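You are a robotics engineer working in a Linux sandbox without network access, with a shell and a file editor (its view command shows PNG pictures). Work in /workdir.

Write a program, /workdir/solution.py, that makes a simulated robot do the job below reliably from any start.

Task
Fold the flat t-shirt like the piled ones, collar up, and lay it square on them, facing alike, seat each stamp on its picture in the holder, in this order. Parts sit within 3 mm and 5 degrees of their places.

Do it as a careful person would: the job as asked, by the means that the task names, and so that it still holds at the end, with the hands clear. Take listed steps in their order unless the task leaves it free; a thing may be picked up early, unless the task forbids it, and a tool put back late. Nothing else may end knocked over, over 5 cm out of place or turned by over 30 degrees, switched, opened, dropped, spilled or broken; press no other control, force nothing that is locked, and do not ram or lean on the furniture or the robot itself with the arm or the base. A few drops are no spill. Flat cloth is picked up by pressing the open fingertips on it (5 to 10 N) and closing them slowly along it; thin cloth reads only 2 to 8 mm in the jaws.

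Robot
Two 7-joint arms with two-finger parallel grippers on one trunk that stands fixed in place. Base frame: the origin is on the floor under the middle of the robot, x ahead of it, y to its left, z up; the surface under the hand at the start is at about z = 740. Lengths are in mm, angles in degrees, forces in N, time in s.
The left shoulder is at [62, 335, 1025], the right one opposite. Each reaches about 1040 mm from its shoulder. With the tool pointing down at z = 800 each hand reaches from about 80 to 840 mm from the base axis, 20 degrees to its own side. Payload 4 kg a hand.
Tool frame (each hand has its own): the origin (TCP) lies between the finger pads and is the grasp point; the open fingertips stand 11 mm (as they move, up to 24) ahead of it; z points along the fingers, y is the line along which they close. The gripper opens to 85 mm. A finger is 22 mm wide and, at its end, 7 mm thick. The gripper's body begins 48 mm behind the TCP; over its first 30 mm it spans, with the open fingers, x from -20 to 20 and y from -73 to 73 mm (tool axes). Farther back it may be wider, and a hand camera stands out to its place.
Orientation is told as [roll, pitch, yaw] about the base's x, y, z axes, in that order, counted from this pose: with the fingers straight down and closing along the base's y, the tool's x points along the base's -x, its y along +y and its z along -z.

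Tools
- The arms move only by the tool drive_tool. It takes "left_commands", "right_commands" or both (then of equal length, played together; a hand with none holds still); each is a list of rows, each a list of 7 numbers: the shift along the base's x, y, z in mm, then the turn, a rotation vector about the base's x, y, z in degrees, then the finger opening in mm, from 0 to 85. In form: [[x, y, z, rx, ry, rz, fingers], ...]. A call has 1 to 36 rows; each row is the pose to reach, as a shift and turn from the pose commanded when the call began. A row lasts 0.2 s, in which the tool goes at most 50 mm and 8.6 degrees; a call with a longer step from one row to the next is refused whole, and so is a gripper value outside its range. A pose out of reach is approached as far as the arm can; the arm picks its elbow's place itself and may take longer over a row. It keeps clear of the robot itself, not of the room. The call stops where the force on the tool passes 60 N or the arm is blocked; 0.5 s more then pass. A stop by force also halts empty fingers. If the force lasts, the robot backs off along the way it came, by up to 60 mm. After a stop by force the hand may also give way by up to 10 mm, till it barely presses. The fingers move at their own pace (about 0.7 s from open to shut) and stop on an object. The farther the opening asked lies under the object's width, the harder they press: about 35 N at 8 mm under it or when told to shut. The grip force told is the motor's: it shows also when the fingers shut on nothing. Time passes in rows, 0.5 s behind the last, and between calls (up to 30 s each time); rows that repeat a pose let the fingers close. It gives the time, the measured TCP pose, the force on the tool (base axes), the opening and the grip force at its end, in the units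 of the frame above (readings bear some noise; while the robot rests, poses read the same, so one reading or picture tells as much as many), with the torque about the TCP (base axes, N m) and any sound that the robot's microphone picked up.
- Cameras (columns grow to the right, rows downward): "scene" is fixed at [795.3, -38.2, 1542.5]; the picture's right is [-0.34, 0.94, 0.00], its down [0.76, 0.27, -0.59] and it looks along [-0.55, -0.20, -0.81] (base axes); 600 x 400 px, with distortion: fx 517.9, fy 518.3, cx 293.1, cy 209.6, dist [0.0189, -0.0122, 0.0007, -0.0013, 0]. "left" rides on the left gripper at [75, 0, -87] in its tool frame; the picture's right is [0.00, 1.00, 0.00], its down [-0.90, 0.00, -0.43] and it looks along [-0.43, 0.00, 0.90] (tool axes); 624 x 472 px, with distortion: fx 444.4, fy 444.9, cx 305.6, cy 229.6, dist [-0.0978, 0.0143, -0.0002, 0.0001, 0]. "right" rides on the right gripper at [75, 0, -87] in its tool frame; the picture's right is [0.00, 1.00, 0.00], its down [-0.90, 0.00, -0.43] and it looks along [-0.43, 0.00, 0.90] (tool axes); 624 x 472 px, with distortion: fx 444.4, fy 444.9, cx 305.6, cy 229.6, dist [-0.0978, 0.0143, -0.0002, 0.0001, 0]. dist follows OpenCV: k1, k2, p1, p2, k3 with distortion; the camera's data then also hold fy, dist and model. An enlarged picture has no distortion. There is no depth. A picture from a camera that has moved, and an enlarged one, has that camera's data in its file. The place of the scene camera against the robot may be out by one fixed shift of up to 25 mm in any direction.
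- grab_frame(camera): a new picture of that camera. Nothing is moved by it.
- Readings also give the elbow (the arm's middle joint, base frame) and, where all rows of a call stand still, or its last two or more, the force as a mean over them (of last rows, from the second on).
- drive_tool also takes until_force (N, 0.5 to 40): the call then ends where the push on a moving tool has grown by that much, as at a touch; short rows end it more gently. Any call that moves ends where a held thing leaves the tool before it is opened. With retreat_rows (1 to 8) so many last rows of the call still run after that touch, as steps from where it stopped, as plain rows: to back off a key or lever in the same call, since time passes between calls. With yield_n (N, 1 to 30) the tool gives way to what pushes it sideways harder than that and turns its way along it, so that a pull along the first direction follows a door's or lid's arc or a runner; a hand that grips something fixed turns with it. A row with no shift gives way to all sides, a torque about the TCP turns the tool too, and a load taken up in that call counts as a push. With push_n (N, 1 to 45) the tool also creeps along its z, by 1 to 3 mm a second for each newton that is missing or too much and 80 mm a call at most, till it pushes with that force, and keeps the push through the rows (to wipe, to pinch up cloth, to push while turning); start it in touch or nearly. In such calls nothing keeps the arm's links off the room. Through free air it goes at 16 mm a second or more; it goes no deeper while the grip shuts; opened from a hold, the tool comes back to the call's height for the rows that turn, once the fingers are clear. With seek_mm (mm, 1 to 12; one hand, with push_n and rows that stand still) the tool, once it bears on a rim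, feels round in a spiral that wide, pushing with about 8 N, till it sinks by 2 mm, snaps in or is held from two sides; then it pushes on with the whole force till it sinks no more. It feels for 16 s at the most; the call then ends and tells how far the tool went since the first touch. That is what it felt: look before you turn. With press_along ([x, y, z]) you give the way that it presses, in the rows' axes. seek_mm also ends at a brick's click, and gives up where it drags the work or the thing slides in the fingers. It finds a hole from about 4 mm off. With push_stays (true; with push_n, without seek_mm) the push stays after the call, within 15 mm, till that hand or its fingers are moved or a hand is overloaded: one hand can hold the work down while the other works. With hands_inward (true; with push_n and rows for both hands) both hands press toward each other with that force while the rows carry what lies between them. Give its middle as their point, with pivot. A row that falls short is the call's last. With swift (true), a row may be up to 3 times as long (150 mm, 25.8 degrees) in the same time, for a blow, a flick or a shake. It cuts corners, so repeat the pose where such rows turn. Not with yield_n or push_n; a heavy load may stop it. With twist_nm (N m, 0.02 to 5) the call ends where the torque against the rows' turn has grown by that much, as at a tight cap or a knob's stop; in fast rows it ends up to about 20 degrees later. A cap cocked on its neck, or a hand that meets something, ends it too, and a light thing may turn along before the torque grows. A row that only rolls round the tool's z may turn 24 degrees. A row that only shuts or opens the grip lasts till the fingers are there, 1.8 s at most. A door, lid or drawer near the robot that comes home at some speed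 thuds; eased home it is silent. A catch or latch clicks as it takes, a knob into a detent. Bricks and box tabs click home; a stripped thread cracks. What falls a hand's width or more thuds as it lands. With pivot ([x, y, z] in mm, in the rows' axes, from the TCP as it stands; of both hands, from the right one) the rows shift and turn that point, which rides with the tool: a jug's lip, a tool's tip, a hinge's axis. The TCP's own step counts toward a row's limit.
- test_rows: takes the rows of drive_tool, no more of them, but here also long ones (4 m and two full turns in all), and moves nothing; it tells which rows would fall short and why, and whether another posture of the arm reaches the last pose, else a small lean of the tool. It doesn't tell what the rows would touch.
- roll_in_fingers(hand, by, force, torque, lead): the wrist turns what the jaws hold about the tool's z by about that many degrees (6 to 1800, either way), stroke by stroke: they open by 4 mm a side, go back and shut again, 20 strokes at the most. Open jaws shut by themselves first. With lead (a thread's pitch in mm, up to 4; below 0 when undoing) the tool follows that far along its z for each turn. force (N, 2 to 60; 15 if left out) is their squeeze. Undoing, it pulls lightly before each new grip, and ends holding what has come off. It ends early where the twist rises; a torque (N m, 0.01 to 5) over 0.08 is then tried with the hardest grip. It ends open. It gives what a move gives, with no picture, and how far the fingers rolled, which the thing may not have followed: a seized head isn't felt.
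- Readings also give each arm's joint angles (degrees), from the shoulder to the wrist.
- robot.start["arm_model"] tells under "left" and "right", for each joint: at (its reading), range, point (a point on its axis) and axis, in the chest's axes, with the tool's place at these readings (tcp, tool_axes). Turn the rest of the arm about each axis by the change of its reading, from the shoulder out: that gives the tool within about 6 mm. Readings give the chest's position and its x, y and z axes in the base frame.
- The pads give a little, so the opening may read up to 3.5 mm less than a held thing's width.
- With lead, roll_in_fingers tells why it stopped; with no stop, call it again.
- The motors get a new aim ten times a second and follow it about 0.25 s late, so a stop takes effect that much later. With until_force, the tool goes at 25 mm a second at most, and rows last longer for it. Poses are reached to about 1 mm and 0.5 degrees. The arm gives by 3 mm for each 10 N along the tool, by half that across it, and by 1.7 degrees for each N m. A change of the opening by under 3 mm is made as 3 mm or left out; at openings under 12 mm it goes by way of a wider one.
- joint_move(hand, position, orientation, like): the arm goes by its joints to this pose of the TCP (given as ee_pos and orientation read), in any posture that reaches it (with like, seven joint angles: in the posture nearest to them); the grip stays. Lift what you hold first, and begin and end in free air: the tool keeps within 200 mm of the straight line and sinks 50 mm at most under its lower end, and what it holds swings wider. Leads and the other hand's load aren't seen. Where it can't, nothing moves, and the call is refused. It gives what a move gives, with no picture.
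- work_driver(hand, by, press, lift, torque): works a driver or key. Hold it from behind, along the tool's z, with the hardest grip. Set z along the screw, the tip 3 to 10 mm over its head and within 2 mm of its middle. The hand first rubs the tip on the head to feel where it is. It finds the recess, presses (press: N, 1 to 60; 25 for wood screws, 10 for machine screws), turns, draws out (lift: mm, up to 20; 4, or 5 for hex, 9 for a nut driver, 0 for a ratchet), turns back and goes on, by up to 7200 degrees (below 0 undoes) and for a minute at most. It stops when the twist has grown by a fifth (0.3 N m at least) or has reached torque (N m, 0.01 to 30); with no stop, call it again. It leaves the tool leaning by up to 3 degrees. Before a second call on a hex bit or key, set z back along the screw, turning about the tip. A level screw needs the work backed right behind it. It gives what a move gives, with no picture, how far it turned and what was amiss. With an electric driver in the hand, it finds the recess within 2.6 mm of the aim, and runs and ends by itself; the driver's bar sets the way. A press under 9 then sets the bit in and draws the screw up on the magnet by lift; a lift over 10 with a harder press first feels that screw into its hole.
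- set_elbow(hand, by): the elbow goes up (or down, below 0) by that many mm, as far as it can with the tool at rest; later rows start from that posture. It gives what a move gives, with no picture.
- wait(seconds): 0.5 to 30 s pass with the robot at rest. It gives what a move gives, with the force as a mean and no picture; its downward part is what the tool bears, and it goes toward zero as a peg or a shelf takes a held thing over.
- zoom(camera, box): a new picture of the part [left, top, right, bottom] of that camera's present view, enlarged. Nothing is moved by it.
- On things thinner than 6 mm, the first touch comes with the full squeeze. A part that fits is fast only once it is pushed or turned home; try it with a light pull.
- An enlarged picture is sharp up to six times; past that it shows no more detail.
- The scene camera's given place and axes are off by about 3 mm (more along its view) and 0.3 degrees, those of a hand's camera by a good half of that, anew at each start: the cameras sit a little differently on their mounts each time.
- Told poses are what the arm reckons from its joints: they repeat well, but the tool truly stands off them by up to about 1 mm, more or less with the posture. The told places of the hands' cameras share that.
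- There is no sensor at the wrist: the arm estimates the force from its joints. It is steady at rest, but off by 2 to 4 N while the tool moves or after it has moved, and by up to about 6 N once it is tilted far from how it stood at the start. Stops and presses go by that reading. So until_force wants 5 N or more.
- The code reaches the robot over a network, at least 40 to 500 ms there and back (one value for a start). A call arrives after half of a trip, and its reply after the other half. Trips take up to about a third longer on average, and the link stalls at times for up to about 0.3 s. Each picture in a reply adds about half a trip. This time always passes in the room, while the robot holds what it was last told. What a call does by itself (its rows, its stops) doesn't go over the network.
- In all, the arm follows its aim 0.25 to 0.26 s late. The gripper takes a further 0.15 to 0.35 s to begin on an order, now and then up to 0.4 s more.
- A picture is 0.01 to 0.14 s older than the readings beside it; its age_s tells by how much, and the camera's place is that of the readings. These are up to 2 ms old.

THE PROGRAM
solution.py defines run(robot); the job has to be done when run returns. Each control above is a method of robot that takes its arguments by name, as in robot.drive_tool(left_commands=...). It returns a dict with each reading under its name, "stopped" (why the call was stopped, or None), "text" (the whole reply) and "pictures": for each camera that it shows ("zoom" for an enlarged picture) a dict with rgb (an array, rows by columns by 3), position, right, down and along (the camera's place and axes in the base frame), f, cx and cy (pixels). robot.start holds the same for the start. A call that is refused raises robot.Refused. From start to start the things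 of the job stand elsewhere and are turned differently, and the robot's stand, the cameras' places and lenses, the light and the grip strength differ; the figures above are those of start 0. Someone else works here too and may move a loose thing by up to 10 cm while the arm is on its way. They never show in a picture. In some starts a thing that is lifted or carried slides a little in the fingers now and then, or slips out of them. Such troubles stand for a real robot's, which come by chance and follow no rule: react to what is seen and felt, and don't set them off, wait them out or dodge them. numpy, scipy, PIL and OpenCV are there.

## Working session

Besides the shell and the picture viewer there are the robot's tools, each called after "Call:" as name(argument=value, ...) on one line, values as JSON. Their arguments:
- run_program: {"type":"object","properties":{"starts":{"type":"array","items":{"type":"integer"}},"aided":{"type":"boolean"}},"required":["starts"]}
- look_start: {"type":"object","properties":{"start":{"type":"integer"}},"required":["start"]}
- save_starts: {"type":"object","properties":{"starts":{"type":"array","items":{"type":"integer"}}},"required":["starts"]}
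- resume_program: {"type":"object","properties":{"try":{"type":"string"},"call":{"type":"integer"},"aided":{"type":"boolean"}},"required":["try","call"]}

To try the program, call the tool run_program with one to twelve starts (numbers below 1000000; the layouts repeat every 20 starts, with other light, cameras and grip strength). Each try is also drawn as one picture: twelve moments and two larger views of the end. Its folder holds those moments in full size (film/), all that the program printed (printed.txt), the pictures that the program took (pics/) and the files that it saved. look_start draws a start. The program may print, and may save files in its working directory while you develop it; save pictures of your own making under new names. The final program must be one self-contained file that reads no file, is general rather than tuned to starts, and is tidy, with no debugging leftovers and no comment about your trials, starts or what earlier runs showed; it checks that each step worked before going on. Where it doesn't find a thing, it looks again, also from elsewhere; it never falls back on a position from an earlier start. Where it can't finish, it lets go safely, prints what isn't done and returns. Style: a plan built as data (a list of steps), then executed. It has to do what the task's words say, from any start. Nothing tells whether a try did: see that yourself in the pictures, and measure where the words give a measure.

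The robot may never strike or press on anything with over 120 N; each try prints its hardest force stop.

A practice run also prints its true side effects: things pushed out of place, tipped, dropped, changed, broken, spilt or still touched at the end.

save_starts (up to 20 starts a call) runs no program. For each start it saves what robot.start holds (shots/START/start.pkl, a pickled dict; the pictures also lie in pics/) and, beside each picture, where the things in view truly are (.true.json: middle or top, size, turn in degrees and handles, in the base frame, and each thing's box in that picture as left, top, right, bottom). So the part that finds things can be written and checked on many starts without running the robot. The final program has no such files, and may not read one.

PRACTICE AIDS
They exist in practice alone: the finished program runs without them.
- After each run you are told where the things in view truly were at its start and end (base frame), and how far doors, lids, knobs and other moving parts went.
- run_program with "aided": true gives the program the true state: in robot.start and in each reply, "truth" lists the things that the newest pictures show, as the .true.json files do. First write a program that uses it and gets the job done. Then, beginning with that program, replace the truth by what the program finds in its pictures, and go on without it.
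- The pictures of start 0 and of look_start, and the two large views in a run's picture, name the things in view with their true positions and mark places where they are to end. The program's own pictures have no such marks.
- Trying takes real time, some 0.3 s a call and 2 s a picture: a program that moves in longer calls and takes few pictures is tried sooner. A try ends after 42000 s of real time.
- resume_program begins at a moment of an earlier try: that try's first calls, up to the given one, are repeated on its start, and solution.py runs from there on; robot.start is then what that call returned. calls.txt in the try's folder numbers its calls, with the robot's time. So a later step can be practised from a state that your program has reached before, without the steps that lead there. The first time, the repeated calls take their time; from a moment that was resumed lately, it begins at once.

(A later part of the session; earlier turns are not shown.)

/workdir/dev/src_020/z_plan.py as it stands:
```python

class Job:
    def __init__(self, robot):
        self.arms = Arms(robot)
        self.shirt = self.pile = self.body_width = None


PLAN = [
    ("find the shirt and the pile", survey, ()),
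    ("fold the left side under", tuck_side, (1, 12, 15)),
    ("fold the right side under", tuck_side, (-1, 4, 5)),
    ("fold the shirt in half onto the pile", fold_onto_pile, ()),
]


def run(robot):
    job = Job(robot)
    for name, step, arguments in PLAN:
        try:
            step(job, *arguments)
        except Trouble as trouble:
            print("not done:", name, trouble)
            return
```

```bash
cd /workdir; wc src/*; cat build.sh; ls dev runs | head -100
```

```text
  285  1502 12933 src/a_base.py
  286  1588 13251 src/b_cloth.py
  561  3330 27848 src/c_stamps.py
   45   190  1575 src/z_plan.py
 1177  6610 55607 total
#!/bin/sh
cd /workdir; cat src/*.py > solution.py; for f in "$@"; do cat dev/$f >> solution.py; done; python3 -m py_compile solution.py
dev:
away.py
c_stamps_024.txt
c_stamps_old.txt
cam.py
chk_tuck.py
dbg.py
e1.py
e2.py
e3.py
e4.py
ev.py
flat.py
kin.py
lib0.py
m.jpg
m2.jpg
m_left.jpg
m_right.jpg
m_scene.jpg
mont.py
noaway.py
prof.py
rec.pkl
rec.py
rec0.pkl
rec2.py
rec3.py
src_020
ss.py
st.py
strips.py
sum.py
t1.py
t2.py
t3.py
t4.py
t5.py
t6.py
t7.py
t8.py
tilt.py
v.py
x.py

runs:
002_start1
003_start0
004_start14
005_start14
006_start6
007_start6
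008_start4
008_start6
009_start14
010_start11
010_start3
010_start4
010_start6
011_start10
011_start16
011_start3
011_start4
011_start5
012_start10
012_start16
012_start4
013_start11
013_start16
013_start19
013_start24
013_start32
013_start47
014_start0
014_start1
014_start14
014_start16
014_start19
014_start7
015_start12
015_start13
015_start15
015_start17
015_start18
015_start2
015_start3
015_start34
015_start39
015_start5
015_start8
015_start9
016_start12
016_start14
016_start15
016_start17
016_start19
016_start3
016_start5
016_start8
017_start0
```

```bash
cd /workdir; cat src/a_base.py src/z_plan.py
```

```text
"""Fold a t-shirt onto its pile, then seat three stamps in their holder.

Lengths are in mm and angles in degrees, in the robot's base frame.
"""
import contextlib
import math
from collections import namedtuple

import cv2
import numpy as np
from scipy import ndimage, optimize
from scipy.spatial.transform import Rotation

HANDS = ("left", "right")
TABLE = 740.0        # height of the table top
FINGERTIP = 24.0     # the shut fingertips stand this far ahead of the TCP
CAMERA_MOUNT = np.array([75.0, 0.0, -87.0])
CAMERA_TILT = 25.0   # with this lean of the tool its camera looks straight down
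DOWN = np.diag([-1.0, 1.0, -1.0])
PARK = {"left": np.array([480.0, 200.0, 1080.0]), "right": np.array([450.0, -260.0, 1060.0])}
POSTURE = {"left": [12, 18, -8, 85, 0, 78, -20], "right": [48, 18, 46, 91, -10, 78, 0]}


class Trouble(Exception):
    """A step cannot be finished."""


# ---------------------------------------------------------------- geometry

Pose = namedtuple("Pose", "place axes opening")


def heading(angle):
    return np.array([math.cos(math.radians(angle)), math.sin(math.radians(angle))])


def bearing(vector):
    return math.degrees(math.atan2(vector[1], vector[0]))


def wrapped(angle, period=360.0):
    return (angle + period / 2) % period - period / 2


def leaning(lean):
    """The rotation that swings downward fingers toward the level vector `lean`, by its length."""
    return Rotation.from_rotvec([lean[1], -lean[0], 0.0], degrees=True).as_matrix()


def tool_axes(yaw, lean=(0.0, 0.0)):
    return leaning(lean) @ Rotation.from_euler("z", yaw, degrees=True).as_matrix() @ DOWN


def attitude(axes):
    """Yaw and lean of tool axes."""
    level = axes[:2, 2]
    lean = level / max(np.linalg.norm(level), 1e-9) * math.degrees(math.acos(np.clip(-axes[2, 2], -1, 1)))
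    return np.array([bearing(-(leaning(lean).T @ axes)[:2, 0]), *lean])


def tips_at(point, axes, opening):
    """The pose that has the lowest corner of the fingertips at the height of `point`."""
    corner = np.array([0.0, 0.0, 11.0 * abs(axes[2, 0])])
    return Pose(np.asarray(point, float) + corner - FINGERTIP * axes[:, 2], axes, opening)


def camera_on(spot, eye, height):
    """The pose that has a hand's camera at `height` over the spot `eye`, looking at `spot`, picture top ahead."""
    aim = np.degrees(np.arctan2(np.subtract(spot, eye), height))
    axes = tool_axes(180, [CAMERA_TILT + aim[0], aim[1]])
    return Pose(np.array([*eye, TABLE + height]) - axes @ CAMERA_MOUNT, axes, 85.0)


class Frame:
    """Level axes: `along` points at the angle, `across` to the left of it."""

    def __init__(self, origin, angle):
        self.origin, self.angle = np.array(origin, float), angle
        self.along, self.across = heading(angle), heading(angle + 90)

    def spot(self, along, across):
        return self.origin + np.multiply.outer(along, self.along) + np.multiply.outer(across, self.across)

    def point(self, along, across, height):
        return np.array([*self.spot(along, across), TABLE + height])

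    def local(self, spots):
        return (np.asarray(spots)[..., :2] - self.origin) @ np.array([self.along, self.across]).T


# ---------------------------------------------------------------- the arms

class Arms:
    """Moves the hands through poses and keeps the latest readings."""

    def __init__(self, robot):
        self.robot, self.readings = robot, robot.start
        self.asked = {hand: 85.0 for hand in HANDS}

    def pose(self, hand):
        turn = Rotation.from_euler("xyz", self.readings[hand + "_orientation"], degrees=True)
        return Pose(np.array(self.readings[hand + "_ee_pos"], float), turn.as_matrix() @ DOWN, self.asked[hand])

    def tips(self, hand):
        pose = self.pose(hand)
        return pose.place + FINGERTIP * pose.axes[:, 2]

    def opening(self, hand):
        return self.readings[hand + "_opening"]

    def picture(self, camera):
        reply = self.robot.grab_frame(camera=camera)
        self.readings = {**self.readings, **reply}
        return reply["pictures"][camera]

    def zoom(self, picture, camera, points):
        """An enlarged picture of the part of `picture` that holds the points."""
        pixels = project(picture, points).reshape(-1, 2)
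        corners = np.clip([pixels.min(0), pixels.max(0)], 0, picture["rgb"].shape[1::-1])
        return self.robot.zoom(camera=camera, box=corners.round().astype(int).ravel().tolist())["pictures"]["zoom"]

    def drive(self, rows, **options):
        """Plays one call of poses for each hand in `rows`; tells why it stopped, or None."""
        commands = {}
        for hand, poses in rows.items():
            start = self.pose(hand)
            commands[hand + "_commands"] = [
                [*(pose.place - start.place).tolist(),
                 *Rotation.from_matrix(pose.axes @ start.axes.T).as_rotvec(degrees=True).tolist(),
                 float(pose.opening)] for pose in poses]
            self.asked[hand] = poses[-1].opening
        self.readings = self.robot.drive_tool(**commands, **options)
        return self.readings["stopped"]

    def rows_through(self, ways, pace):
        hands = [hand for hand in HANDS if any(hand in way for way in ways)]
        last = {hand: self.pose(hand) for hand in hands}
        rows = {hand: [] for hand in hands}
        for way in ways:
            goal = {**last, **way}
            shifts = {hand: goal[hand].place - last[hand].place for hand in hands}
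            turns = {hand: wrapped(attitude(goal[hand].axes) - attitude(last[hand].axes)) for hand in hands}
            count = max(1, *(math.ceil(np.linalg.norm(shift) / pace) for shift in shifts.values()),
                        *(math.ceil(np.linalg.norm(turn) / 7.0) for turn in turns.values()))
            for hand in hands:
                for share in np.arange(1, count + 1) / count:
                    yaw, *lean = attitude(last[hand].axes) + share * turns[hand]
                    rows[hand].append(Pose(last[hand].place + share * shifts[hand], tool_axes(yaw, lean),
                                           goal[hand].opening))
            last = goal
        return rows

    def move(self, *ways, pace=40.0, **options):
        """Goes through the ways, each a dict from hand to pose, at `pace` mm a row; tells why it stopped, or None."""
        rows = self.rows_through(ways, pace)
        count = len(next(iter(rows.values())))
        for first in range(0, count, 36):
            part = {hand: poses[first:first + 36] for hand, poses in rows.items()}
            stopped = self.drive(part, **options)
            if stopped:
                return stopped
            if any(self.miss(hand, poses[-1]) > 12 for hand, poses in part.items()):
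                return "a hand fell short of its aim"
        return None

    def miss(self, hand, pose):
        return np.linalg.norm(self.pose(hand).place - pose.place)

    def go(self, *ways, pace=40.0):
        """A move that has to arrive."""
        stopped = self.move(*ways, pace=pace)
        if stopped:
            raise Trouble("a move ended early: " + stopped)

    def shifted(self, hand, shift, opening=None):
        pose = self.pose(hand)
        return Pose(pose.place + shift, pose.axes, pose.opening if opening is None else opening)

    def set_fingers(self, hands, openings, **options):
        """Takes the fingers through the openings while the hands stand still."""
        return self.drive({hand: [self.shifted(hand, 0.0, opening) for opening in openings] for hand in hands},
                          **options)

    def take_posture(self):
        """Brings the hands away from the wall, then turns the cameras outward and the elbows to the room."""
        self.go({hand: Pose(PARK[hand], self.pose(hand).axes, 85.0) for hand in HANDS})
        for hand in HANDS:
            self.readings = self.robot.joint_move(hand=hand, position=PARK[hand].tolist(), orientation=[0, 0, 180],
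                                                  like=POSTURE[hand])

    def rise(self):
        """Raises hands that are low straight up, clear of all that lies on the table."""
        rises = {hand: TABLE + 180 - self.tips(hand)[2] for hand in HANDS}
        if max(rises.values()) > 0:
            self.move({hand: self.shifted(hand, [0, 0, rise]) for hand, rise in rises.items() if rise > 0}, pace=25)

    def let_go(self):
        """Lowers shut hands till what they hold is borne, opens them and raises them."""
        shut = [hand for hand in HANDS if self.asked[hand] < 40]
        if shut:
            drop = min(self.tips(hand)[2] for hand in shut) - TABLE - 8
            if drop > 0:
                self.move({hand: self.shifted(hand, [0, 0, -drop]) for hand in shut}, pace=5, until_force=6)
            self.set_fingers(shut, [max(self.opening(hand) for hand in shut) + 15])
        self.rise()

    def park(self):
        self.rise()
        self.go({hand: Pose(PARK[hand], tool_axes(250), 85.0) for hand in HANDS})


# ---------------------------------------------------------------- pictures

def project(picture, points):
    """Columns and rows at which points show in a picture; far outside it for points out of view."""
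    offset = np.asarray(points, float) - picture["position"]
    depth = np.maximum(offset @ picture["along"], 1e-6)
    x, y = offset @ picture["right"] / depth, offset @ picture["down"] / depth
    k1, k2, p1, p2, k3 = picture.get("dist", np.zeros(5))
    r2 = x * x + y * y
    gain = 1 + r2 * (k1 + r2 * (k2 + r2 * k3))
    column = picture["f"] * (x * gain + 2 * p1 * x * y + p2 * (r2 + 2 * x * x)) + picture["cx"]
    row = picture.get("fy", picture["f"]) * (y * gain + p1 * (r2 + 2 * y * y) + 2 * p2 * x * y) + picture["cy"]
    return np.where((r2 < 1.5)[..., None], np.stack([column, row], -1), -1e4)


def back_project(picture, pixels, height):
    """The spots, at a height over the table, that pixels show."""
    lens = np.array([[picture["f"], 0, picture["cx"]], [0, picture.get("fy", picture["f"]), picture["cy"]], [0, 0, 1]])
    flat = cv2.undistortPoints(np.array(pixels, float).reshape(-1, 1, 2), lens,
                               np.array(picture.get("dist", np.zeros(5)), float)).reshape(-1, 2)
    rays = flat[:, :1] * picture["right"] + flat[:, 1:] * picture["down"] + picture["along"]
    return (picture["position"] + rays * (TABLE + height - picture["position"][2]) / rays[:, 2:])[:, :2]


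def sample(picture, layer, points):
    """Values of a picture-sized layer at an array of points; zero out of view."""
    return ndimage.map_coordinates(layer, np.moveaxis(project(picture, points), -1, 0)[::-1], order=1)


Colours = namedtuple("Colours", "yellow warm lit hidden")


def colours(picture, blur=1.0):
    """How much yellower and warmer than the table each pixel is, and which ones the open black fingers hide."""
    red, green, blue = (cv2.GaussianBlur(picture["rgb"].astype(np.float32), (0, 0), blur) + 4).transpose(2, 0, 1)
    yellow, warm = (2 * green - red - blue) / green, (red - blue) / green
    bright = np.maximum(np.maximum(red, green), blue)
    lit = bright > 0.3 * np.percentile(bright, 90)
    table = lit & (yellow < 0.22) & (np.abs(warm - 0.1) < 0.4)
    if table.sum() > 500:
        yellow, warm = yellow - np.median(yellow[table]), warm - np.median(warm[table])
    rows, columns = np.indices(lit.shape) / np.reshape(lit.shape, (2, 1, 1))
    fingers = (rows > 0.58) & (np.abs(columns - 0.5) > 0.22)
    labels, _ = ndimage.label(ndimage.binary_opening(fingers & ~lit & (np.abs(warm) < 0.35), iterations=3))
    hidden = np.isin(labels, labels[-1][labels[-1] > 0])
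    return Colours(yellow, warm, lit, hidden)


Blob = namedtuple("Blob", "rim area middle whole")


def blobs(picture, mask, hidden, height, least_area):
    """The patches of a mask as seen at a height over the table, largest first."""
    unseen = ndimage.binary_dilation(np.pad(hidden[1:-1, 1:-1], 1, constant_values=True), iterations=4)
    found = []
    for contour in cv2.findContours(mask.astype(np.uint8), cv2.RETR_EXTERNAL, cv2.CHAIN_APPROX_NONE)[0]:
        if len(contour) < 30:
            continue
        rim = back_project(picture, contour, height)
        moments = cv2.moments(rim.astype(np.float32))
        if moments["m00"] > least_area:
            middle = np.array([moments["m10"], moments["m01"]]) / moments["m00"]
            found.append(Blob(rim, moments["m00"], middle, not unseen[contour[:, 0, 1], contour[:, 0, 0]].any()))
    return sorted(found, key=lambda blob: -blob.area)


def edge_angle(rim, reach=8):
    """The angle, within 45 degrees of the x axis, that most of a rim runs along or across."""
    chords = np.roll(rim, -reach, 0) - np.roll(rim, reach, 0)
    angles = np.degrees(np.arctan2(chords[:, 1], chords[:, 0]))
    trials = np.arange(-45, 45, 0.25)
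    votes = np.exp(-(wrapped(angles[:, None] - trials, 90) / 5) ** 2).sum(0)
    return float(trials[votes.argmax()])



# ---------------------------------------------------------------- the plan

class Job:
    """The arms, and what has been seen of the things."""

    def __init__(self, robot):
        self.arms = Arms(robot)
        self.shirt = self.body_width = self.pile = self.pockets = None
        self.shirt_stayed = False   # whether two looks in a row showed the shirt in the same place


def clear_hands(job):
    job.arms.park()


PLAN = [
    ("find the pile and the shirt", survey, ()),
    ("fold the shirt's left side under", tuck_side, (1,)),
    ("fold the shirt's right side under", tuck_side, (-1,)),
    ("fold the shirt in half onto the pile", fold_onto_pile, ()),
    ("check the shirt on the pile", check_pile, ()),
    ("read the pictures in the holder", read_holder, ()),
    ("find the stamps", find_stamps, ()),
    ("seat the stamp of the right pocket", seat_stamp, (0,)),
    ("seat the stamp of the middle pocket", seat_stamp, (1,)),
    ("seat the stamp of the left pocket", seat_stamp, (2,)),
    ("check the stamps in the holder", check_holder, ()),
    ("take the hands clear", clear_hands, ()),
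]


def run(robot):
    job = Job(robot)
    for index, (name, step, arguments) in enumerate(PLAN):
        try:
            step(job, *arguments)
        except (Trouble, robot.Refused) as trouble:
            print("stopped, since", trouble)
            print("not done:", "; ".join(name for name, _, _ in PLAN[index:]))
            with contextlib.suppress(robot.Refused):
                job.arms.let_go()
            return
        print("done:", name)
```

```bash
cd /workdir; sed -n 1,420p src/c_stamps.py
```

```text
# ---------------------------------------------------------------- seeing stamps

STAMP_SIDE, STAMP_TOP = 45.0, 19.0   # side of a stamp's pictured top, and its height over the table
LABEL_SIDE, LABEL_TOP = 40.0, 7.5    # the same for the picture on a pocket's floor
SEATED_TOP = LABEL_TOP + STAMP_TOP
HOLDER_TOP, HOLDER_SIDES, POCKET_PITCH = 15.0, (68.0, 192.0), 62.0
PATCH = np.stack(np.meshgrid(*[np.linspace(-0.41, 0.41, 75)] * 2, indexing="ij"), -1)
FIT_RANGE = np.array([8.0, 8.0, 45.0, 20.0, 45.0, 45.0])
TILT_COST = 0.015
SURE = 0.65                          # a drawing is recognised from this likeness on


class Face(namedtuple("Face", "x y height angle pitch roll", defaults=[0.0, 0.0])):
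    """Where a square picture lies: its middle, the way its top points, and its tilts."""

    @property
    def spot(self):
        return np.array([self.x, self.y])

    @property
    def place(self):
        return np.array([self.x, self.y, TABLE + self.height])

    @property
    def axes(self):
        return Rotation.from_euler("ZYX", self[3:], degrees=True).as_matrix()

    @property
    def tilt(self):
        return math.hypot(self.pitch, self.roll)

    def points(self, offsets):
        return self.place + np.asarray(offsets) @ self.axes[:, :2].T

    def seen_at(self, height, picture):
        """The level face at a known height on the same line of sight."""
        x, y = back_project(picture, project(picture, self.place), height)[0]
        return Face(x, y, height, self.angle)

    def settled(self, height, picture):
        """The level face at a known height if this one lies about so, or else itself."""
        return self.seen_at(height, picture) if self.tilt < 3.5 and abs(self.height - height) < 9 else self

    def twin(self, picture):
        """The face that is tilted the other way to the line of sight, and so looks nearly the same."""
        sight = picture["position"] - self.place
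        axes = (np.eye(3) - 2 * np.outer(sight, sight) / (sight @ sight)) @ self.axes * [1, 1, -1]
        return Face(*self[:3], *Rotation.from_matrix(axes).as_euler("ZYX", degrees=True))


def ink(picture, place, blur=0.7):
    """How much darker than its ground each pixel is, for fine lines as far off as `place`."""
    scale = picture["f"] / max((place - picture["position"]) @ picture["along"], 80.0)
    grey = cv2.GaussianBlur(picture["rgb"][..., :2].mean(-1).astype(np.float32), (0, 0), 0.6) + 4
    brush = cv2.getStructuringElement(cv2.MORPH_ELLIPSE, (2 * round(2.5 * scale) + 1,) * 2)
    return cv2.GaussianBlur(1 - grey / cv2.morphologyEx(grey, cv2.MORPH_CLOSE, brush), (0, 0), blur * scale)


def standard(values):
    values = values - values.mean()
    return (values / max(np.linalg.norm(values), 1e-9)).ravel()


def likeness(patch, drawing):
    """The correlation of their fine detail, which tells a written word from a mere edge."""
    patch, drawing = (standard(layer - cv2.GaussianBlur(layer, (0, 0), 4)) for layer in (patch, drawing))
    return patch @ drawing


def agrees(face, other, distance, angle):
    return np.linalg.norm(face.place - other.place) < distance and abs(wrapped(face.angle - other.angle)) < angle


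def search(picture, layer, drawing, side, near, reach, turn):
    """A few different faces, within about `reach` and `turn` of the face `near`, that look most like a drawing."""
    size = 37
    pitch = np.ptp(PATCH) * side / (size - 1)
    template = cv2.resize(drawing, (size, size), interpolation=cv2.INTER_AREA)
    half = round(reach / pitch) + size
    steps = np.arange(-half, half + 1) * pitch
    field = sample(picture, layer, near.points(np.stack(np.meshgrid(steps, steps, indexing="ij"), -1)))
    field += np.random.default_rng(0).normal(0, 0.1 * template.std(), field.shape).astype(np.float32)
    found, best = [], []
    for angle in np.arange(-turn, turn + 1, 6.0):
        turned = cv2.warpAffine(field, cv2.getRotationMatrix2D((half, half), -angle, 1), field.shape,
                                borderMode=cv2.BORDER_REFLECT)
        _, score, _, (column, row) = cv2.minMaxLoc(cv2.matchTemplate(turned, template, cv2.TM_CCOEFF_NORMED))
        face = near._replace(angle=near.angle + angle)
        x, y, _ = face.points((np.array([row, column]) + size // 2 - half) * pitch)
        found.append((score, face._replace(x=x, y=y)))
    for _, face in sorted(found, reverse=True):
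        if not any(agrees(face, other, 15, 15) for other in best):
            best.append(face)
    return best[:6]


def refine(picture, layer, drawing, side, rough):
    """The face, near the face `rough`, on which the layer shows a drawing best."""
    u, v = PATCH[..., 0], PATCH[..., 1]
    shadings = [np.ones_like(drawing)] + [drawing * shade for shade in (1, u, v, u * u, u * v, v * v)]
    basis = np.linalg.qr(np.stack([shading.ravel() for shading in shadings], 1))[0]

    def face(figures):
        """The figures shift the face across the line of sight and along it, turn it and tilt it."""
        x, y, nearer, *turns = (figures - 1) * FIT_RANGE
        place = rough.place + [x, y, 0]
        sight = picture["position"] - place
        return Face(*(place + sight / sight[2] * nearer - [0, 0, TABLE]), *np.add(rough[3:], turns))

    def misfit(figures):
        """What the drawing, however it is shaded, leaves unexplained; a tilt has to earn its place."""
        seen = standard(sample(picture, layer, face(figures).points(PATCH * side)))
        tilts = np.array(face(figures)[4:])
        return np.concatenate([seen - basis @ (basis.T @ seen), TILT_COST * tilts / math.hypot(1, *tilts / 8)])
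    return face(optimize.least_squares(misfit, np.ones(6), diff_step=5e-3, bounds=(0, 2), max_nfev=30).x)


def locate(picture, drawing, side, near, reach, turn, blind=False):
    """Finds a drawing on a square of the given side, apart from the `blind` pixels; None if it is not there.

    It is sought in a blurred picture, which forgives a tilt, and then fitted in the sharp one.
    """
    sharp, soft = (np.where(blind, 0, ink(picture, near.place, blur)) for blur in (0.7, 1.4))
    sketch = cv2.GaussianBlur(drawing, (0, 0), 2.4, borderType=cv2.BORDER_CONSTANT)

    def score(face):
        return likeness(sample(picture, sharp, face.points(PATCH * side)), drawing)
    for rough in search(picture, soft, sketch, side, near, reach, turn):
        face = refine(picture, sharp, drawing, side, refine(picture, soft, sketch, side, rough))
        SCORES.append(round(float(score(face)), 2))
        if face.height > 0 and score(face) > SURE:
            twin = face.twin(picture)
            if face.tilt > 10 and twin.tilt < 60:
                return max(face, refine(picture, sharp, drawing, side, twin), key=score)
            return face
    return None

SCORES = []


def blue_mask(picture):
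    """The pixels that are much bluer than the grey ones."""
    red, _, blue = (cv2.GaussianBlur(picture["rgb"].astype(np.float32), (0, 0), 0.8) + 4).transpose(2, 0, 1)
    ratio = blue / red
    grey = ratio[(ratio > 0.6) & (ratio < 1.25)]
    return ndimage.binary_opening(ratio > max(1.12, 1.42 * np.median(grey) if grey.size else 0), iterations=1)


def stance(tilt):
    """The height of the middle of a stamp's upper face, when it rests on the table with this tilt."""
    return np.dot(heading(tilt), [STAMP_TOP, STAMP_SIDE / 2])


def rubber_face(picture):
    """The red rubber of a stamp that lies upside down or stands on its edge; None if there is none."""
    seen = colours(picture)
    red = (seen.yellow < -0.8) & (seen.yellow + seen.warm < 0.6) & (seen.warm > 1.0)
    for blob in blobs(picture, red, seen.hidden, STAMP_TOP, 40):
        spot, sides, angle = cv2.minAreaRect(blob.rim.astype(np.float32))
        LOG("rubber", np.round(spot), np.round(sides), round(angle))
        if blob.whole and 30 < max(sides) < 60:
            tilt = math.degrees(math.acos(min(min(sides) / max(sides) / 0.93, 1.0)))
            face = Face(*spot, STAMP_TOP, angle + 90 * (sides[0] < sides[1]))
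            return face.seen_at(stance(tilt), picture)._replace(roll=tilt)
    return None


class Pocket:
    """A pocket of the holder, with the drawing on its floor and what is known of its stamp."""

    def __init__(self, label, drawing):
        self.label, self.drawing = label, drawing
        self.stamp = None     # the face of it that was last seen
        self.upright = True   # whether that is its drawing, and not its rubber
        self.filled = False


def find_holder(job, offset=(15, 25)):
    """The holder's frame, which points across it and away from the robot, with a picture from `offset` beside it."""
    arms = job.arms
    spots = [job.pile.frame.spot(job.pile.length + 90, 0.0), (600, -300), (760, -300), (620, -80), (380, -120)]
    for spot in spots:
        for _ in range(3):
            eye = np.clip(np.add(spot, offset), [480, -360], [800, 0])
            arms.move({"right": camera_on(eye - [60, 25], eye, 280)})
            picture = arms.picture("right")
            found = blobs(picture, blue_mask(picture), colours(picture).hidden, HOLDER_TOP, 1500)
            if not found:
                break
            spot, sides, angle = cv2.minAreaRect(found[0].rim.astype(np.float32))
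            fits = np.abs(np.subtract(sorted(sides), HOLDER_SIDES)).max() < 12
            if fits and found[0].whole and np.linalg.norm(spot - eye) < np.linalg.norm(offset) + 50:
                return Frame(spot, wrapped(angle + 90 * (sides[0] > sides[1]), 180)), picture
    raise Trouble("the holder is not to be seen")


def read_holder(job):
    """Takes the drawing on the floor of each pocket from an enlarged picture."""
    for offset in ((15, 25), (45, 10), (-5, 45), (45, 50)):
        frame, picture = find_holder(job, offset)
        picture = job.arms.zoom(picture, "right", [frame.point(along, across, HOLDER_TOP)
                                                   for along in (-45, 45) for across in (-108, 108)])
        blue = blue_mask(picture)
        holes = ndimage.binary_opening(ndimage.binary_fill_holes(blue) & ~blue, iterations=5)
        spots = sorted((blob.middle for blob in blobs(picture, holes, np.zeros_like(blue), LABEL_TOP, 900)),
                       key=lambda spot: frame.local(spot)[1])
        if len(spots) == 3:
            scale = np.linalg.norm(spots[2] - spots[0]) / (2 * POCKET_PITCH)
            labels = [Face(*spot, LABEL_TOP, bearing(spots[2] - spots[0]) - 90) for spot in spots]
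            layer = ink(picture, labels[1].place)
            job.pockets = [Pocket(label, sample(picture, layer, label.points(PATCH * LABEL_SIDE * scale)))
                           for label in labels]
            return
    raise Trouble("the holder's pictures cannot be read")


def follow_holder(job):
    frame, _ = find_holder(job)
    for index, pocket in enumerate(job.pockets):
        pocket.label = Face(*frame.spot(0.0, (index - 1) * POCKET_PITCH), LABEL_TOP, frame.angle)
        if pocket.filled:
            pocket.stamp = pocket.label._replace(height=SEATED_TOP)


def find_stamps(job, lost=None):
    """Looks over the table till it has seen every stamp, or only the stamp of the pocket `lost`."""
    arms = job.arms
    missing = [pocket for pocket in job.pockets if pocket is lost or not pocket.filled]
    beside = job.pile.frame.spot(job.pile.length / 2 + 20, 185.0)
    for shift in ((0, 0), (200, 0), (200, -130), (-80, 30), (0, 170), (220, 170), (0, -130), (300, -60)):
        eye = np.clip(beside + shift + [60, 0], [440, -320], [800, 20])
        arms.move({"right": camera_on(eye - [80, 0], eye, 380)})
        picture = arms.picture("right")
        middle, cloth = Face(*(eye - [80, 0]), STAMP_TOP, 0.0), cloth_pixels(picture)
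        for pocket in list(missing):
            face = locate(picture, pocket.drawing, STAMP_SIDE, middle, 260, 180, cloth | label_pixels(picture, pocket))
            if face:
                pocket.stamp, pocket.upright = face.settled(STAMP_TOP, picture), True
                missing.remove(pocket)
        if lost in missing and (rubber := rubber_face(picture)):
            lost.stamp, lost.upright = rubber, False
            return
        if not missing or (lost and lost not in missing):
            return
    raise Trouble("a stamp is not to be seen")


def label_pixels(picture, pocket):
    """The pixels of a pocket's own picture, which must not be taken for its stamp."""
    pixels = np.zeros(picture["rgb"].shape[:2], np.uint8)
    corners = pocket.label.points(np.array([(1, 1), (1, -1), (-1, -1), (-1, 1)]) * LABEL_SIDE / 2)
    outline = project(picture, corners)
    if outline.min() > -1000:
        cv2.fillConvexPoly(pixels, outline.round().astype(np.int32), 1)
    seen = colours(picture)
    return (pixels > 0) & (pixels.any() and np.median(seen.warm[pixels > 0]) < 0.08)


def cloth_pixels(picture):
    return ndimage.binary_opening(ndimage.binary_closing(cloth_mask(colours(picture)), iterations=3), iterations=8)


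# ---------------------------------------------------------------- handling stamps

STAMP_OPENING = 57.0   # of the fingers round a stamp
STAMP_GRIP = 36.0      # opening asked to hold one
STAMP_REACH = 22.0     # at a stamp's width the fingertips stand this far ahead of the TCP
GRIP_DEPTH = 12.0      # they reach this far down its sides
LOOK_RISE = 55.0       # height of the fingertips over a face that is measured
CARRY_GAP = 7.0        # a carried stamp passes this close over things, so that it hardly falls if it slips
TURN_OVER = -30.0      # roll of the hand at the start of a quarter turn
SHOULDER = np.array([62.0, -335.0])
WRIST = 310.0          # the wrist lies this far behind the TCP
WRIST_ROOM = 280.0     # nearer to the shoulder than this, it makes the elbow swing out to the wall
MOST_TURN = 34.0       # the wrist follows a stamp that is turned this far to the left


def over_face(face, rise, opening=STAMP_OPENING):
    """The right hand's pose with its fingertips `rise` over a face, closing from its top to its bottom."""
    axes = face.axes @ tool_axes(270)
    return {"right": Pose(face.place + [0, 0, rise] - STAMP_REACH * axes[:, 2], axes, opening)}


def room(job, spots, height=0.0, but=None):
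    """How far each spot is from the pile, the holder and the stamps, as far as they stand over `height`."""
    pile, label = job.pile, job.pockets[1].label
    boxes = [(Frame(pile.middle, pile.frame.angle), (pile.length, pile.width(40, 170)), 2 * PILE_TOP),
             (Frame(label.spot, label.angle), HOLDER_SIDES, HOLDER_TOP)]
    boxes += [(Frame(pocket.stamp.spot, pocket.stamp.angle), (STAMP_SIDE, STAMP_SIDE), pocket.stamp.height)
              for pocket in job.pockets if pocket is not but]
    return np.min([np.linalg.norm(np.maximum(np.abs(frame.local(spots)) - np.divide(sides, 2), 0), axis=-1)
                   + (np.inf if top <= height else 0.0) for frame, sides, top in boxes], axis=0)


def free_way(job, pocket, start, end):
    """Four spots of a short way that keeps a pocket's stamp off the other things, on which it could tumble."""
    lanes = job.pockets[1].label.y + np.arange(130, 400, 20)
    ways = np.array([[start, (start[0] + leave, lane), (end[0] + arrive, lane), end]
                     for lane in lanes for leave in (0, 40, 80) for arrive in (-80, -40, 0, 40)])
    crowding = np.maximum(70 - room(job, np.linspace(ways[:, :-1], ways[:, 1:], 25), but=pocket), 0) / 10
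    lengths = np.linalg.norm(np.diff(ways, axis=1), axis=2)
    return ways[((1 + (crowding ** 2).mean(0)) * lengths).sum(1).argmin()]


def carry_height(job, pocket, way):
    """The height over the table at which the foot of a pocket's stamp clears everything on a way."""
    spots = np.linspace(way[:-1], way[1:], 25)
    return CARRY_GAP + next(height for height in np.arange(HOLDER_TOP, 200)
                            if room(job, spots, height, pocket).min() > 34)


def best_grasp(job, pocket):
    """The stamp's face, turned by quarters and rolled about the closing line as the arm and the fingers need it."""
    stamp = pocket.stamp
    angle = (stamp.angle - MOST_TURN) % 90 + MOST_TURN - 90

    def cost(grasp):
        pose = over_face(grasp, 0)["right"]
        wrist = np.linalg.norm((pose.place - WRIST * pose.axes[:, 2])[:2] - SHOULDER)
        fingers = grasp.points([(side * (STAMP_OPENING / 2 + 4), edge) for side in (-1, 1) for edge in (-11, 0, 11)])
        gap = room(job, fingers, grasp.height - GRIP_DEPTH + 3, pocket).min()
        slope = abs(stamp.axes[:2, 2] @ heading(grasp.angle))
        left_over = min(abs(wrapped(stamp.angle - grasp.angle + end)) for end in (0, -90)) * pocket.upright
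        return (30 * max(7 - gap, 0) + 3 * max(WRIST_ROOM - wrist, 0) + 400 * slope ** 2
                + abs(grasp.roll) + left_over / 3 + abs(grasp.angle - angle) / 9)
    rolls = range(-24, 25, 6) if pocket.upright else [TURN_OVER]
    return min((Face(*stamp[:3], angle + turn, 0.0, roll) for turn in (0, -90) for roll in rolls), key=cost)


def hover(arms, face):
    """Comes to the place from which faces are measured, on a way above all that lies on the table."""
    pose, goal = arms.pose("right"), over_face(face, LOOK_RISE)["right"]
    if np.linalg.norm(pose.place[:2] - face.spot) > 70 or abs(wrapped(attitude(pose.axes)[0] - 270 - face.angle)) > 30:
        level = max(TABLE + 150, goal.place[2])
        arms.go({"right": Pose(np.array([*pose.place[:2], max(level, pose.place[2])]), pose.axes, STAMP_OPENING)},
                {"right": goal._replace(place=np.array([*goal.place[:2], level]))}, {"right": goal})
    else:
        arms.go({"right": goal}, pace=25)


def measure(arms, drawing, side, face, view, height):
    """A face measured from over the face `view`, or None; it is set level at `height` if it shows about so.

    Stamps and pockets are all measured from the same place of the camera, so that its errors cancel.
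    """
    hover(arms, view)
    picture = arms.picture("right")
    seen = locate(picture, drawing, side, face, 20, 24, cloth_pixels(picture))
    LOG("measure", seen and np.round(seen, 1), SCORES[-1])
    return seen and seen.settled(height, picture)


def measure_pocket(job, pocket):
    for _ in range(5):
        before = pocket.label
        label = measure(job.arms, pocket.drawing, LABEL_SIDE, before, before, LABEL_TOP)
        if label is None or label.height != LABEL_TOP:
            follow_holder(job)
            continue
        pocket.label = label
        if agrees(label, before, 6, 5):
            return
    raise Trouble("the pocket's picture is not to be seen")


def measure_rubber(arms, face):
    """A stamp's rubber, seen from as straight over it as the trunk and the wall allow."""
    eye = np.clip(face.spot, [440, -340], [800, 20])
    arms.rise()
    arms.move({"right": camera_on((face.spot + eye) / 2, eye, 300)})
    return rubber_face(arms.picture("right"))


def measure_stamp(job, pocket):
    for _ in range(7):
        before = pocket.stamp
        if pocket.upright:
            height = STAMP_TOP if room(job, before.spot, but=pocket) > 0 else SEATED_TOP
            stamp = measure(job.arms, pocket.drawing, STAMP_SIDE, before, best_grasp(job, pocket), height)
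        else:
            stamp = measure_rubber(job.arms, before)
        if stamp is None:
            find_stamps(job, pocket)
            if pocket.stamp.tilt > 20 and agrees(pocket.stamp, before, 6, 5):
                return   # it leans away from the close view, so two views from above have to do
        else:
            pocket.stamp = stamp
            if agrees(stamp, before, 6, 5 if pocket.upright else 360):
                return
    raise Trouble("the stamp is not to be seen from close by")


def is_seated(pocket):
    """Whether the stamp lies level on its pocket's floor, in its place and turned like the picture there."""
    return pocket.stamp.tilt == 0 and agrees(pocket.stamp, pocket.label._replace(height=SEATED_TOP), 4.0, 4.5)


def is_handy(job, pocket):
    """Whether the stamp lies flat on the table so that the upright hand can take it as it has to be seated."""
    grasp = best_grasp(job, pocket)
    return (pocket.stamp.height == STAMP_TOP and grasp.roll == 0 and abs(wrapped(grasp.angle - pocket.stamp.angle)) < 1
            and abs(pocket.stamp.angle) < 60)


def holds_stamp(arms):
    return arms.asked["right"] == STAMP_GRIP and abs(arms.opening("right") - STAMP_SIDE) < 4


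def grip_stamp(arms, grasp):
    arms.go(over_face(grasp, 18), pace=20)
    if arms.move(over_face(grasp, -GRIP_DEPTH), pace=10, until_force=8):
        arms.go({"right": arms.shifted("right", [0, 0, 3])})
        if arms.tips("right")[2] > grasp.place[2] - 4:
            raise Trouble("the fingers met something beside the stamp")
    arms.set_fingers(["right"], [STAMP_GRIP])
    if not holds_stamp(arms):
        raise Trouble("the fingers missed the stamp")
```

```bash
cd /workdir; sed -n 421,900p src/c_stamps.py
```

```text
def set_down(job, pocket, grasp):
    """Sets a stamp that is still held on a free spot, and raises the open hand.

    An upright one is turned toward its pocket's way, any other is rolled over by a quarter.
    """
    arms, stamp = job.arms, pocket.stamp
    if holds_stamp(arms):
        tips, angle = arms.tips("right"), stamp.angle - grasp.angle
        if pocket.upright:
            corner, end, roll = (0, 180), min((0, -90), key=lambda end: abs(wrapped(angle + end))), 0
        else:
            corner, end, roll = (100, 340), 0, 90
        spots = job.pile.middle + corner + np.mgrid[0:241:20, 0:181:20].reshape(2, -1).T
        spots = spots[(spots[:, 0] > 380) & (room(job, spots, but=pocket) > 60)]
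        way = free_way(job, pocket, tips[:2], spots[np.linalg.norm(spots - tips[:2], axis=1).argmin()])
        level = max(carry_height(job, pocket, way) + stance(stamp.tilt) + 3 - GRIP_DEPTH, tips[2] - TABLE + 8)
        faces = [Face(*spot, level, turn, 0.0, grasp.roll) for spot, turn in zip(way, [grasp.angle] * 2 + [end] * 2)]
        goal = faces[-1]._replace(height=level + roll / 6, roll=grasp.roll + roll)
        if not arms.move(*(over_face(face, 0, STAMP_GRIP) for face in (*faces, goal)), pace=25):
            arms.move(over_face(goal, 4 - goal.height, STAMP_GRIP), pace=5, until_force=8)
            pocket.stamp = Face(*goal.spot, STAMP_TOP, wrapped(angle + end))
    arms.set_fingers(["right"], [STAMP_OPENING])
    arms.move({"right": arms.shifted("right", [0, 0, 45])}, pace=20)


def rigid(place, axes):
    return np.vstack([np.column_stack([axes, place]), [0, 0, 0, 1]])


class Hold:
    """How a stamp sits in the right hand's fingers."""

    def __init__(self, arms, drawing, stamp):
        """Takes the first view of it, while it still stands on the table and the fingers have centred it."""
        self.arms, self.slid, self.first = arms, 0.0, arms.picture("right")
        seen = locate(self.first, drawing, STAMP_SIDE, stamp, 8, 6)
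        if seen is None:
            raise Trouble("another thing is in the fingers")
        closing = heading(stamp.angle)
        self.top = Face(*(stamp.spot + (seen.spot - stamp.spot) @ closing * closing), STAMP_TOP, stamp.angle)
        self.in_tool = np.linalg.inv(self.tool()) @ rigid(self.top.place, self.top.axes)

    def tool(self):
        return rigid(*self.arms.pose("right")[:2])

    def views(self, picture, slides):
        """What a picture shows at the stamp's top, had it slid down by these lengths."""
        layer = ink({**self.first, "rgb": picture["rgb"]}, self.top.place)
        points = self.top.points(PATCH * STAMP_SIDE)
        return np.array([standard(sample(self.first, layer, points - [0, 0, slide])) for slide in slides])

    def look(self):
        """Measures how far the stamp has slid down between the fingers, and gives the picture."""
        picture = self.arms.picture("right")
        slides = np.arange(-2, GRIP_DEPTH, 0.2)
        scores = self.views(picture, slides) @ self.views(self.first, [0.0])[0]
        LOG("hold %.1f %.2f" % (slides[scores.argmax()], scores.max()))
        if scores.max() < 0.7 or not holds_stamp(self.arms):
            raise Trouble("the stamp has slipped")
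        self.slid = slides[scores.argmax()]
        return picture

    def putting(self, face, foot):
        """The hand's pose that holds the stamp level over a face, with its foot at a height over the table."""
        goal = rigid(face._replace(height=foot + STAMP_TOP + self.slid).place, face.axes) @ np.linalg.inv(self.in_tool)
        return {"right": Pose(goal[:3, 3], goal[:3, :3], STAMP_GRIP)}

    def foot(self):
        return (self.tool() @ self.in_tool)[2, 3] - self.slid - STAMP_TOP - TABLE


def holder_in_place(picture, label):
    """Whether the rim beside a pocket, which a held stamp leaves in view, is where it was measured."""
    blue = blue_mask(picture).astype(np.float32)
    rim = label._replace(height=HOLDER_TOP)
    inside = sample(picture, blue, rim.points([(along, 29) for along in (-30, -15, 0, 15, 30)]))
    outside = sample(picture, blue, rim.points([(-39, 29), (39, 29)]))
    return inside.min() > 0.5 > outside.max()


def carry_stamp(job, pocket, hold):
    """Carries the stamp low, round the other things to the holder's left end, and along it to just over its pocket."""
    arms, stamp, label = job.arms, pocket.stamp, pocket.label
    entry = Face(*label.points([0, (3 - job.pockets.index(pocket)) * POCKET_PITCH + 5])[:2], 0.0, label.angle)
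    way = free_way(job, pocket, stamp.spot, entry.spot)
    foot = carry_height(job, pocket, way)
    LOG("way", np.round(way).tolist(), foot)
    arms.go(*(hold.putting(Face(*spot, 0.0, angle), foot)
              for spot, angle in zip(way, [stamp.angle] * 2 + [label.angle] * 2)), pace=25)
    hold.look()
    foot = carry_height(job, pocket, [entry.spot, label.spot])
    arms.go(hold.putting(entry, foot), hold.putting(label, foot), pace=12)
    if not holder_in_place(hold.look(), label):
        raise Trouble("the holder has moved")
    arms.go(hold.putting(label, HOLDER_TOP + 4), pace=10)


def insert_stamp(job, pocket, hold):
    arms = job.arms
    stop = arms.move(hold.putting(pocket.label, LABEL_TOP - 3), pace=3, until_force=8)
    LOG("insert", round(hold.foot(), 1), (stop or "")[:60])
    if hold.foot() > LABEL_TOP + 2.5:
        arms.set_fingers(["right"], [STAMP_GRIP] * 3, push_n=10, seek_mm=4)
        LOG("seek", round(hold.foot(), 1), arms.readings["text"][:300])
    if hold.foot() > LABEL_TOP + 3:
        raise Trouble("the stamp does not go into its pocket")
    arms.go({"right": arms.shifted("right", [0, 0, 2 if stop else 4])})
    arms.set_fingers(["right"], [STAMP_OPENING])
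    pocket.stamp, pocket.filled = pocket.label._replace(height=SEATED_TOP), True


def seat_stamp(job, index):
    """Takes a stamp to its pocket, or first to a better spot, and looks anew each time till it is seen to sit there."""
    pocket = job.pockets[index]
    for _ in range(12):
        measure_stamp(job, pocket)
        pocket.filled = pocket.filled and is_seated(pocket)
        if pocket.filled:
            return
        if is_handy(job, pocket):
            measure_pocket(job, pocket)
            measure_stamp(job, pocket)
        grasp = best_grasp(job, pocket)
        LOG("grasp", np.round(grasp), is_handy(job, pocket))
        try:
            grip_stamp(job.arms, grasp)
            if is_handy(job, pocket):
                hold = Hold(job.arms, pocket.drawing, pocket.stamp)
                carry_stamp(job, pocket, hold)
                insert_stamp(job, pocket, hold)
        except Trouble as trouble:
            print("trying again:", trouble)
        set_down(job, pocket, grasp)
    raise Trouble("the stamp could not be seated")


def check_holder(job):
    """Sees that every stamp still sits in its pocket, and seats any again that does not."""
    for index in reversed(range(len(job.pockets))):
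        seat_stamp(job, index)
```

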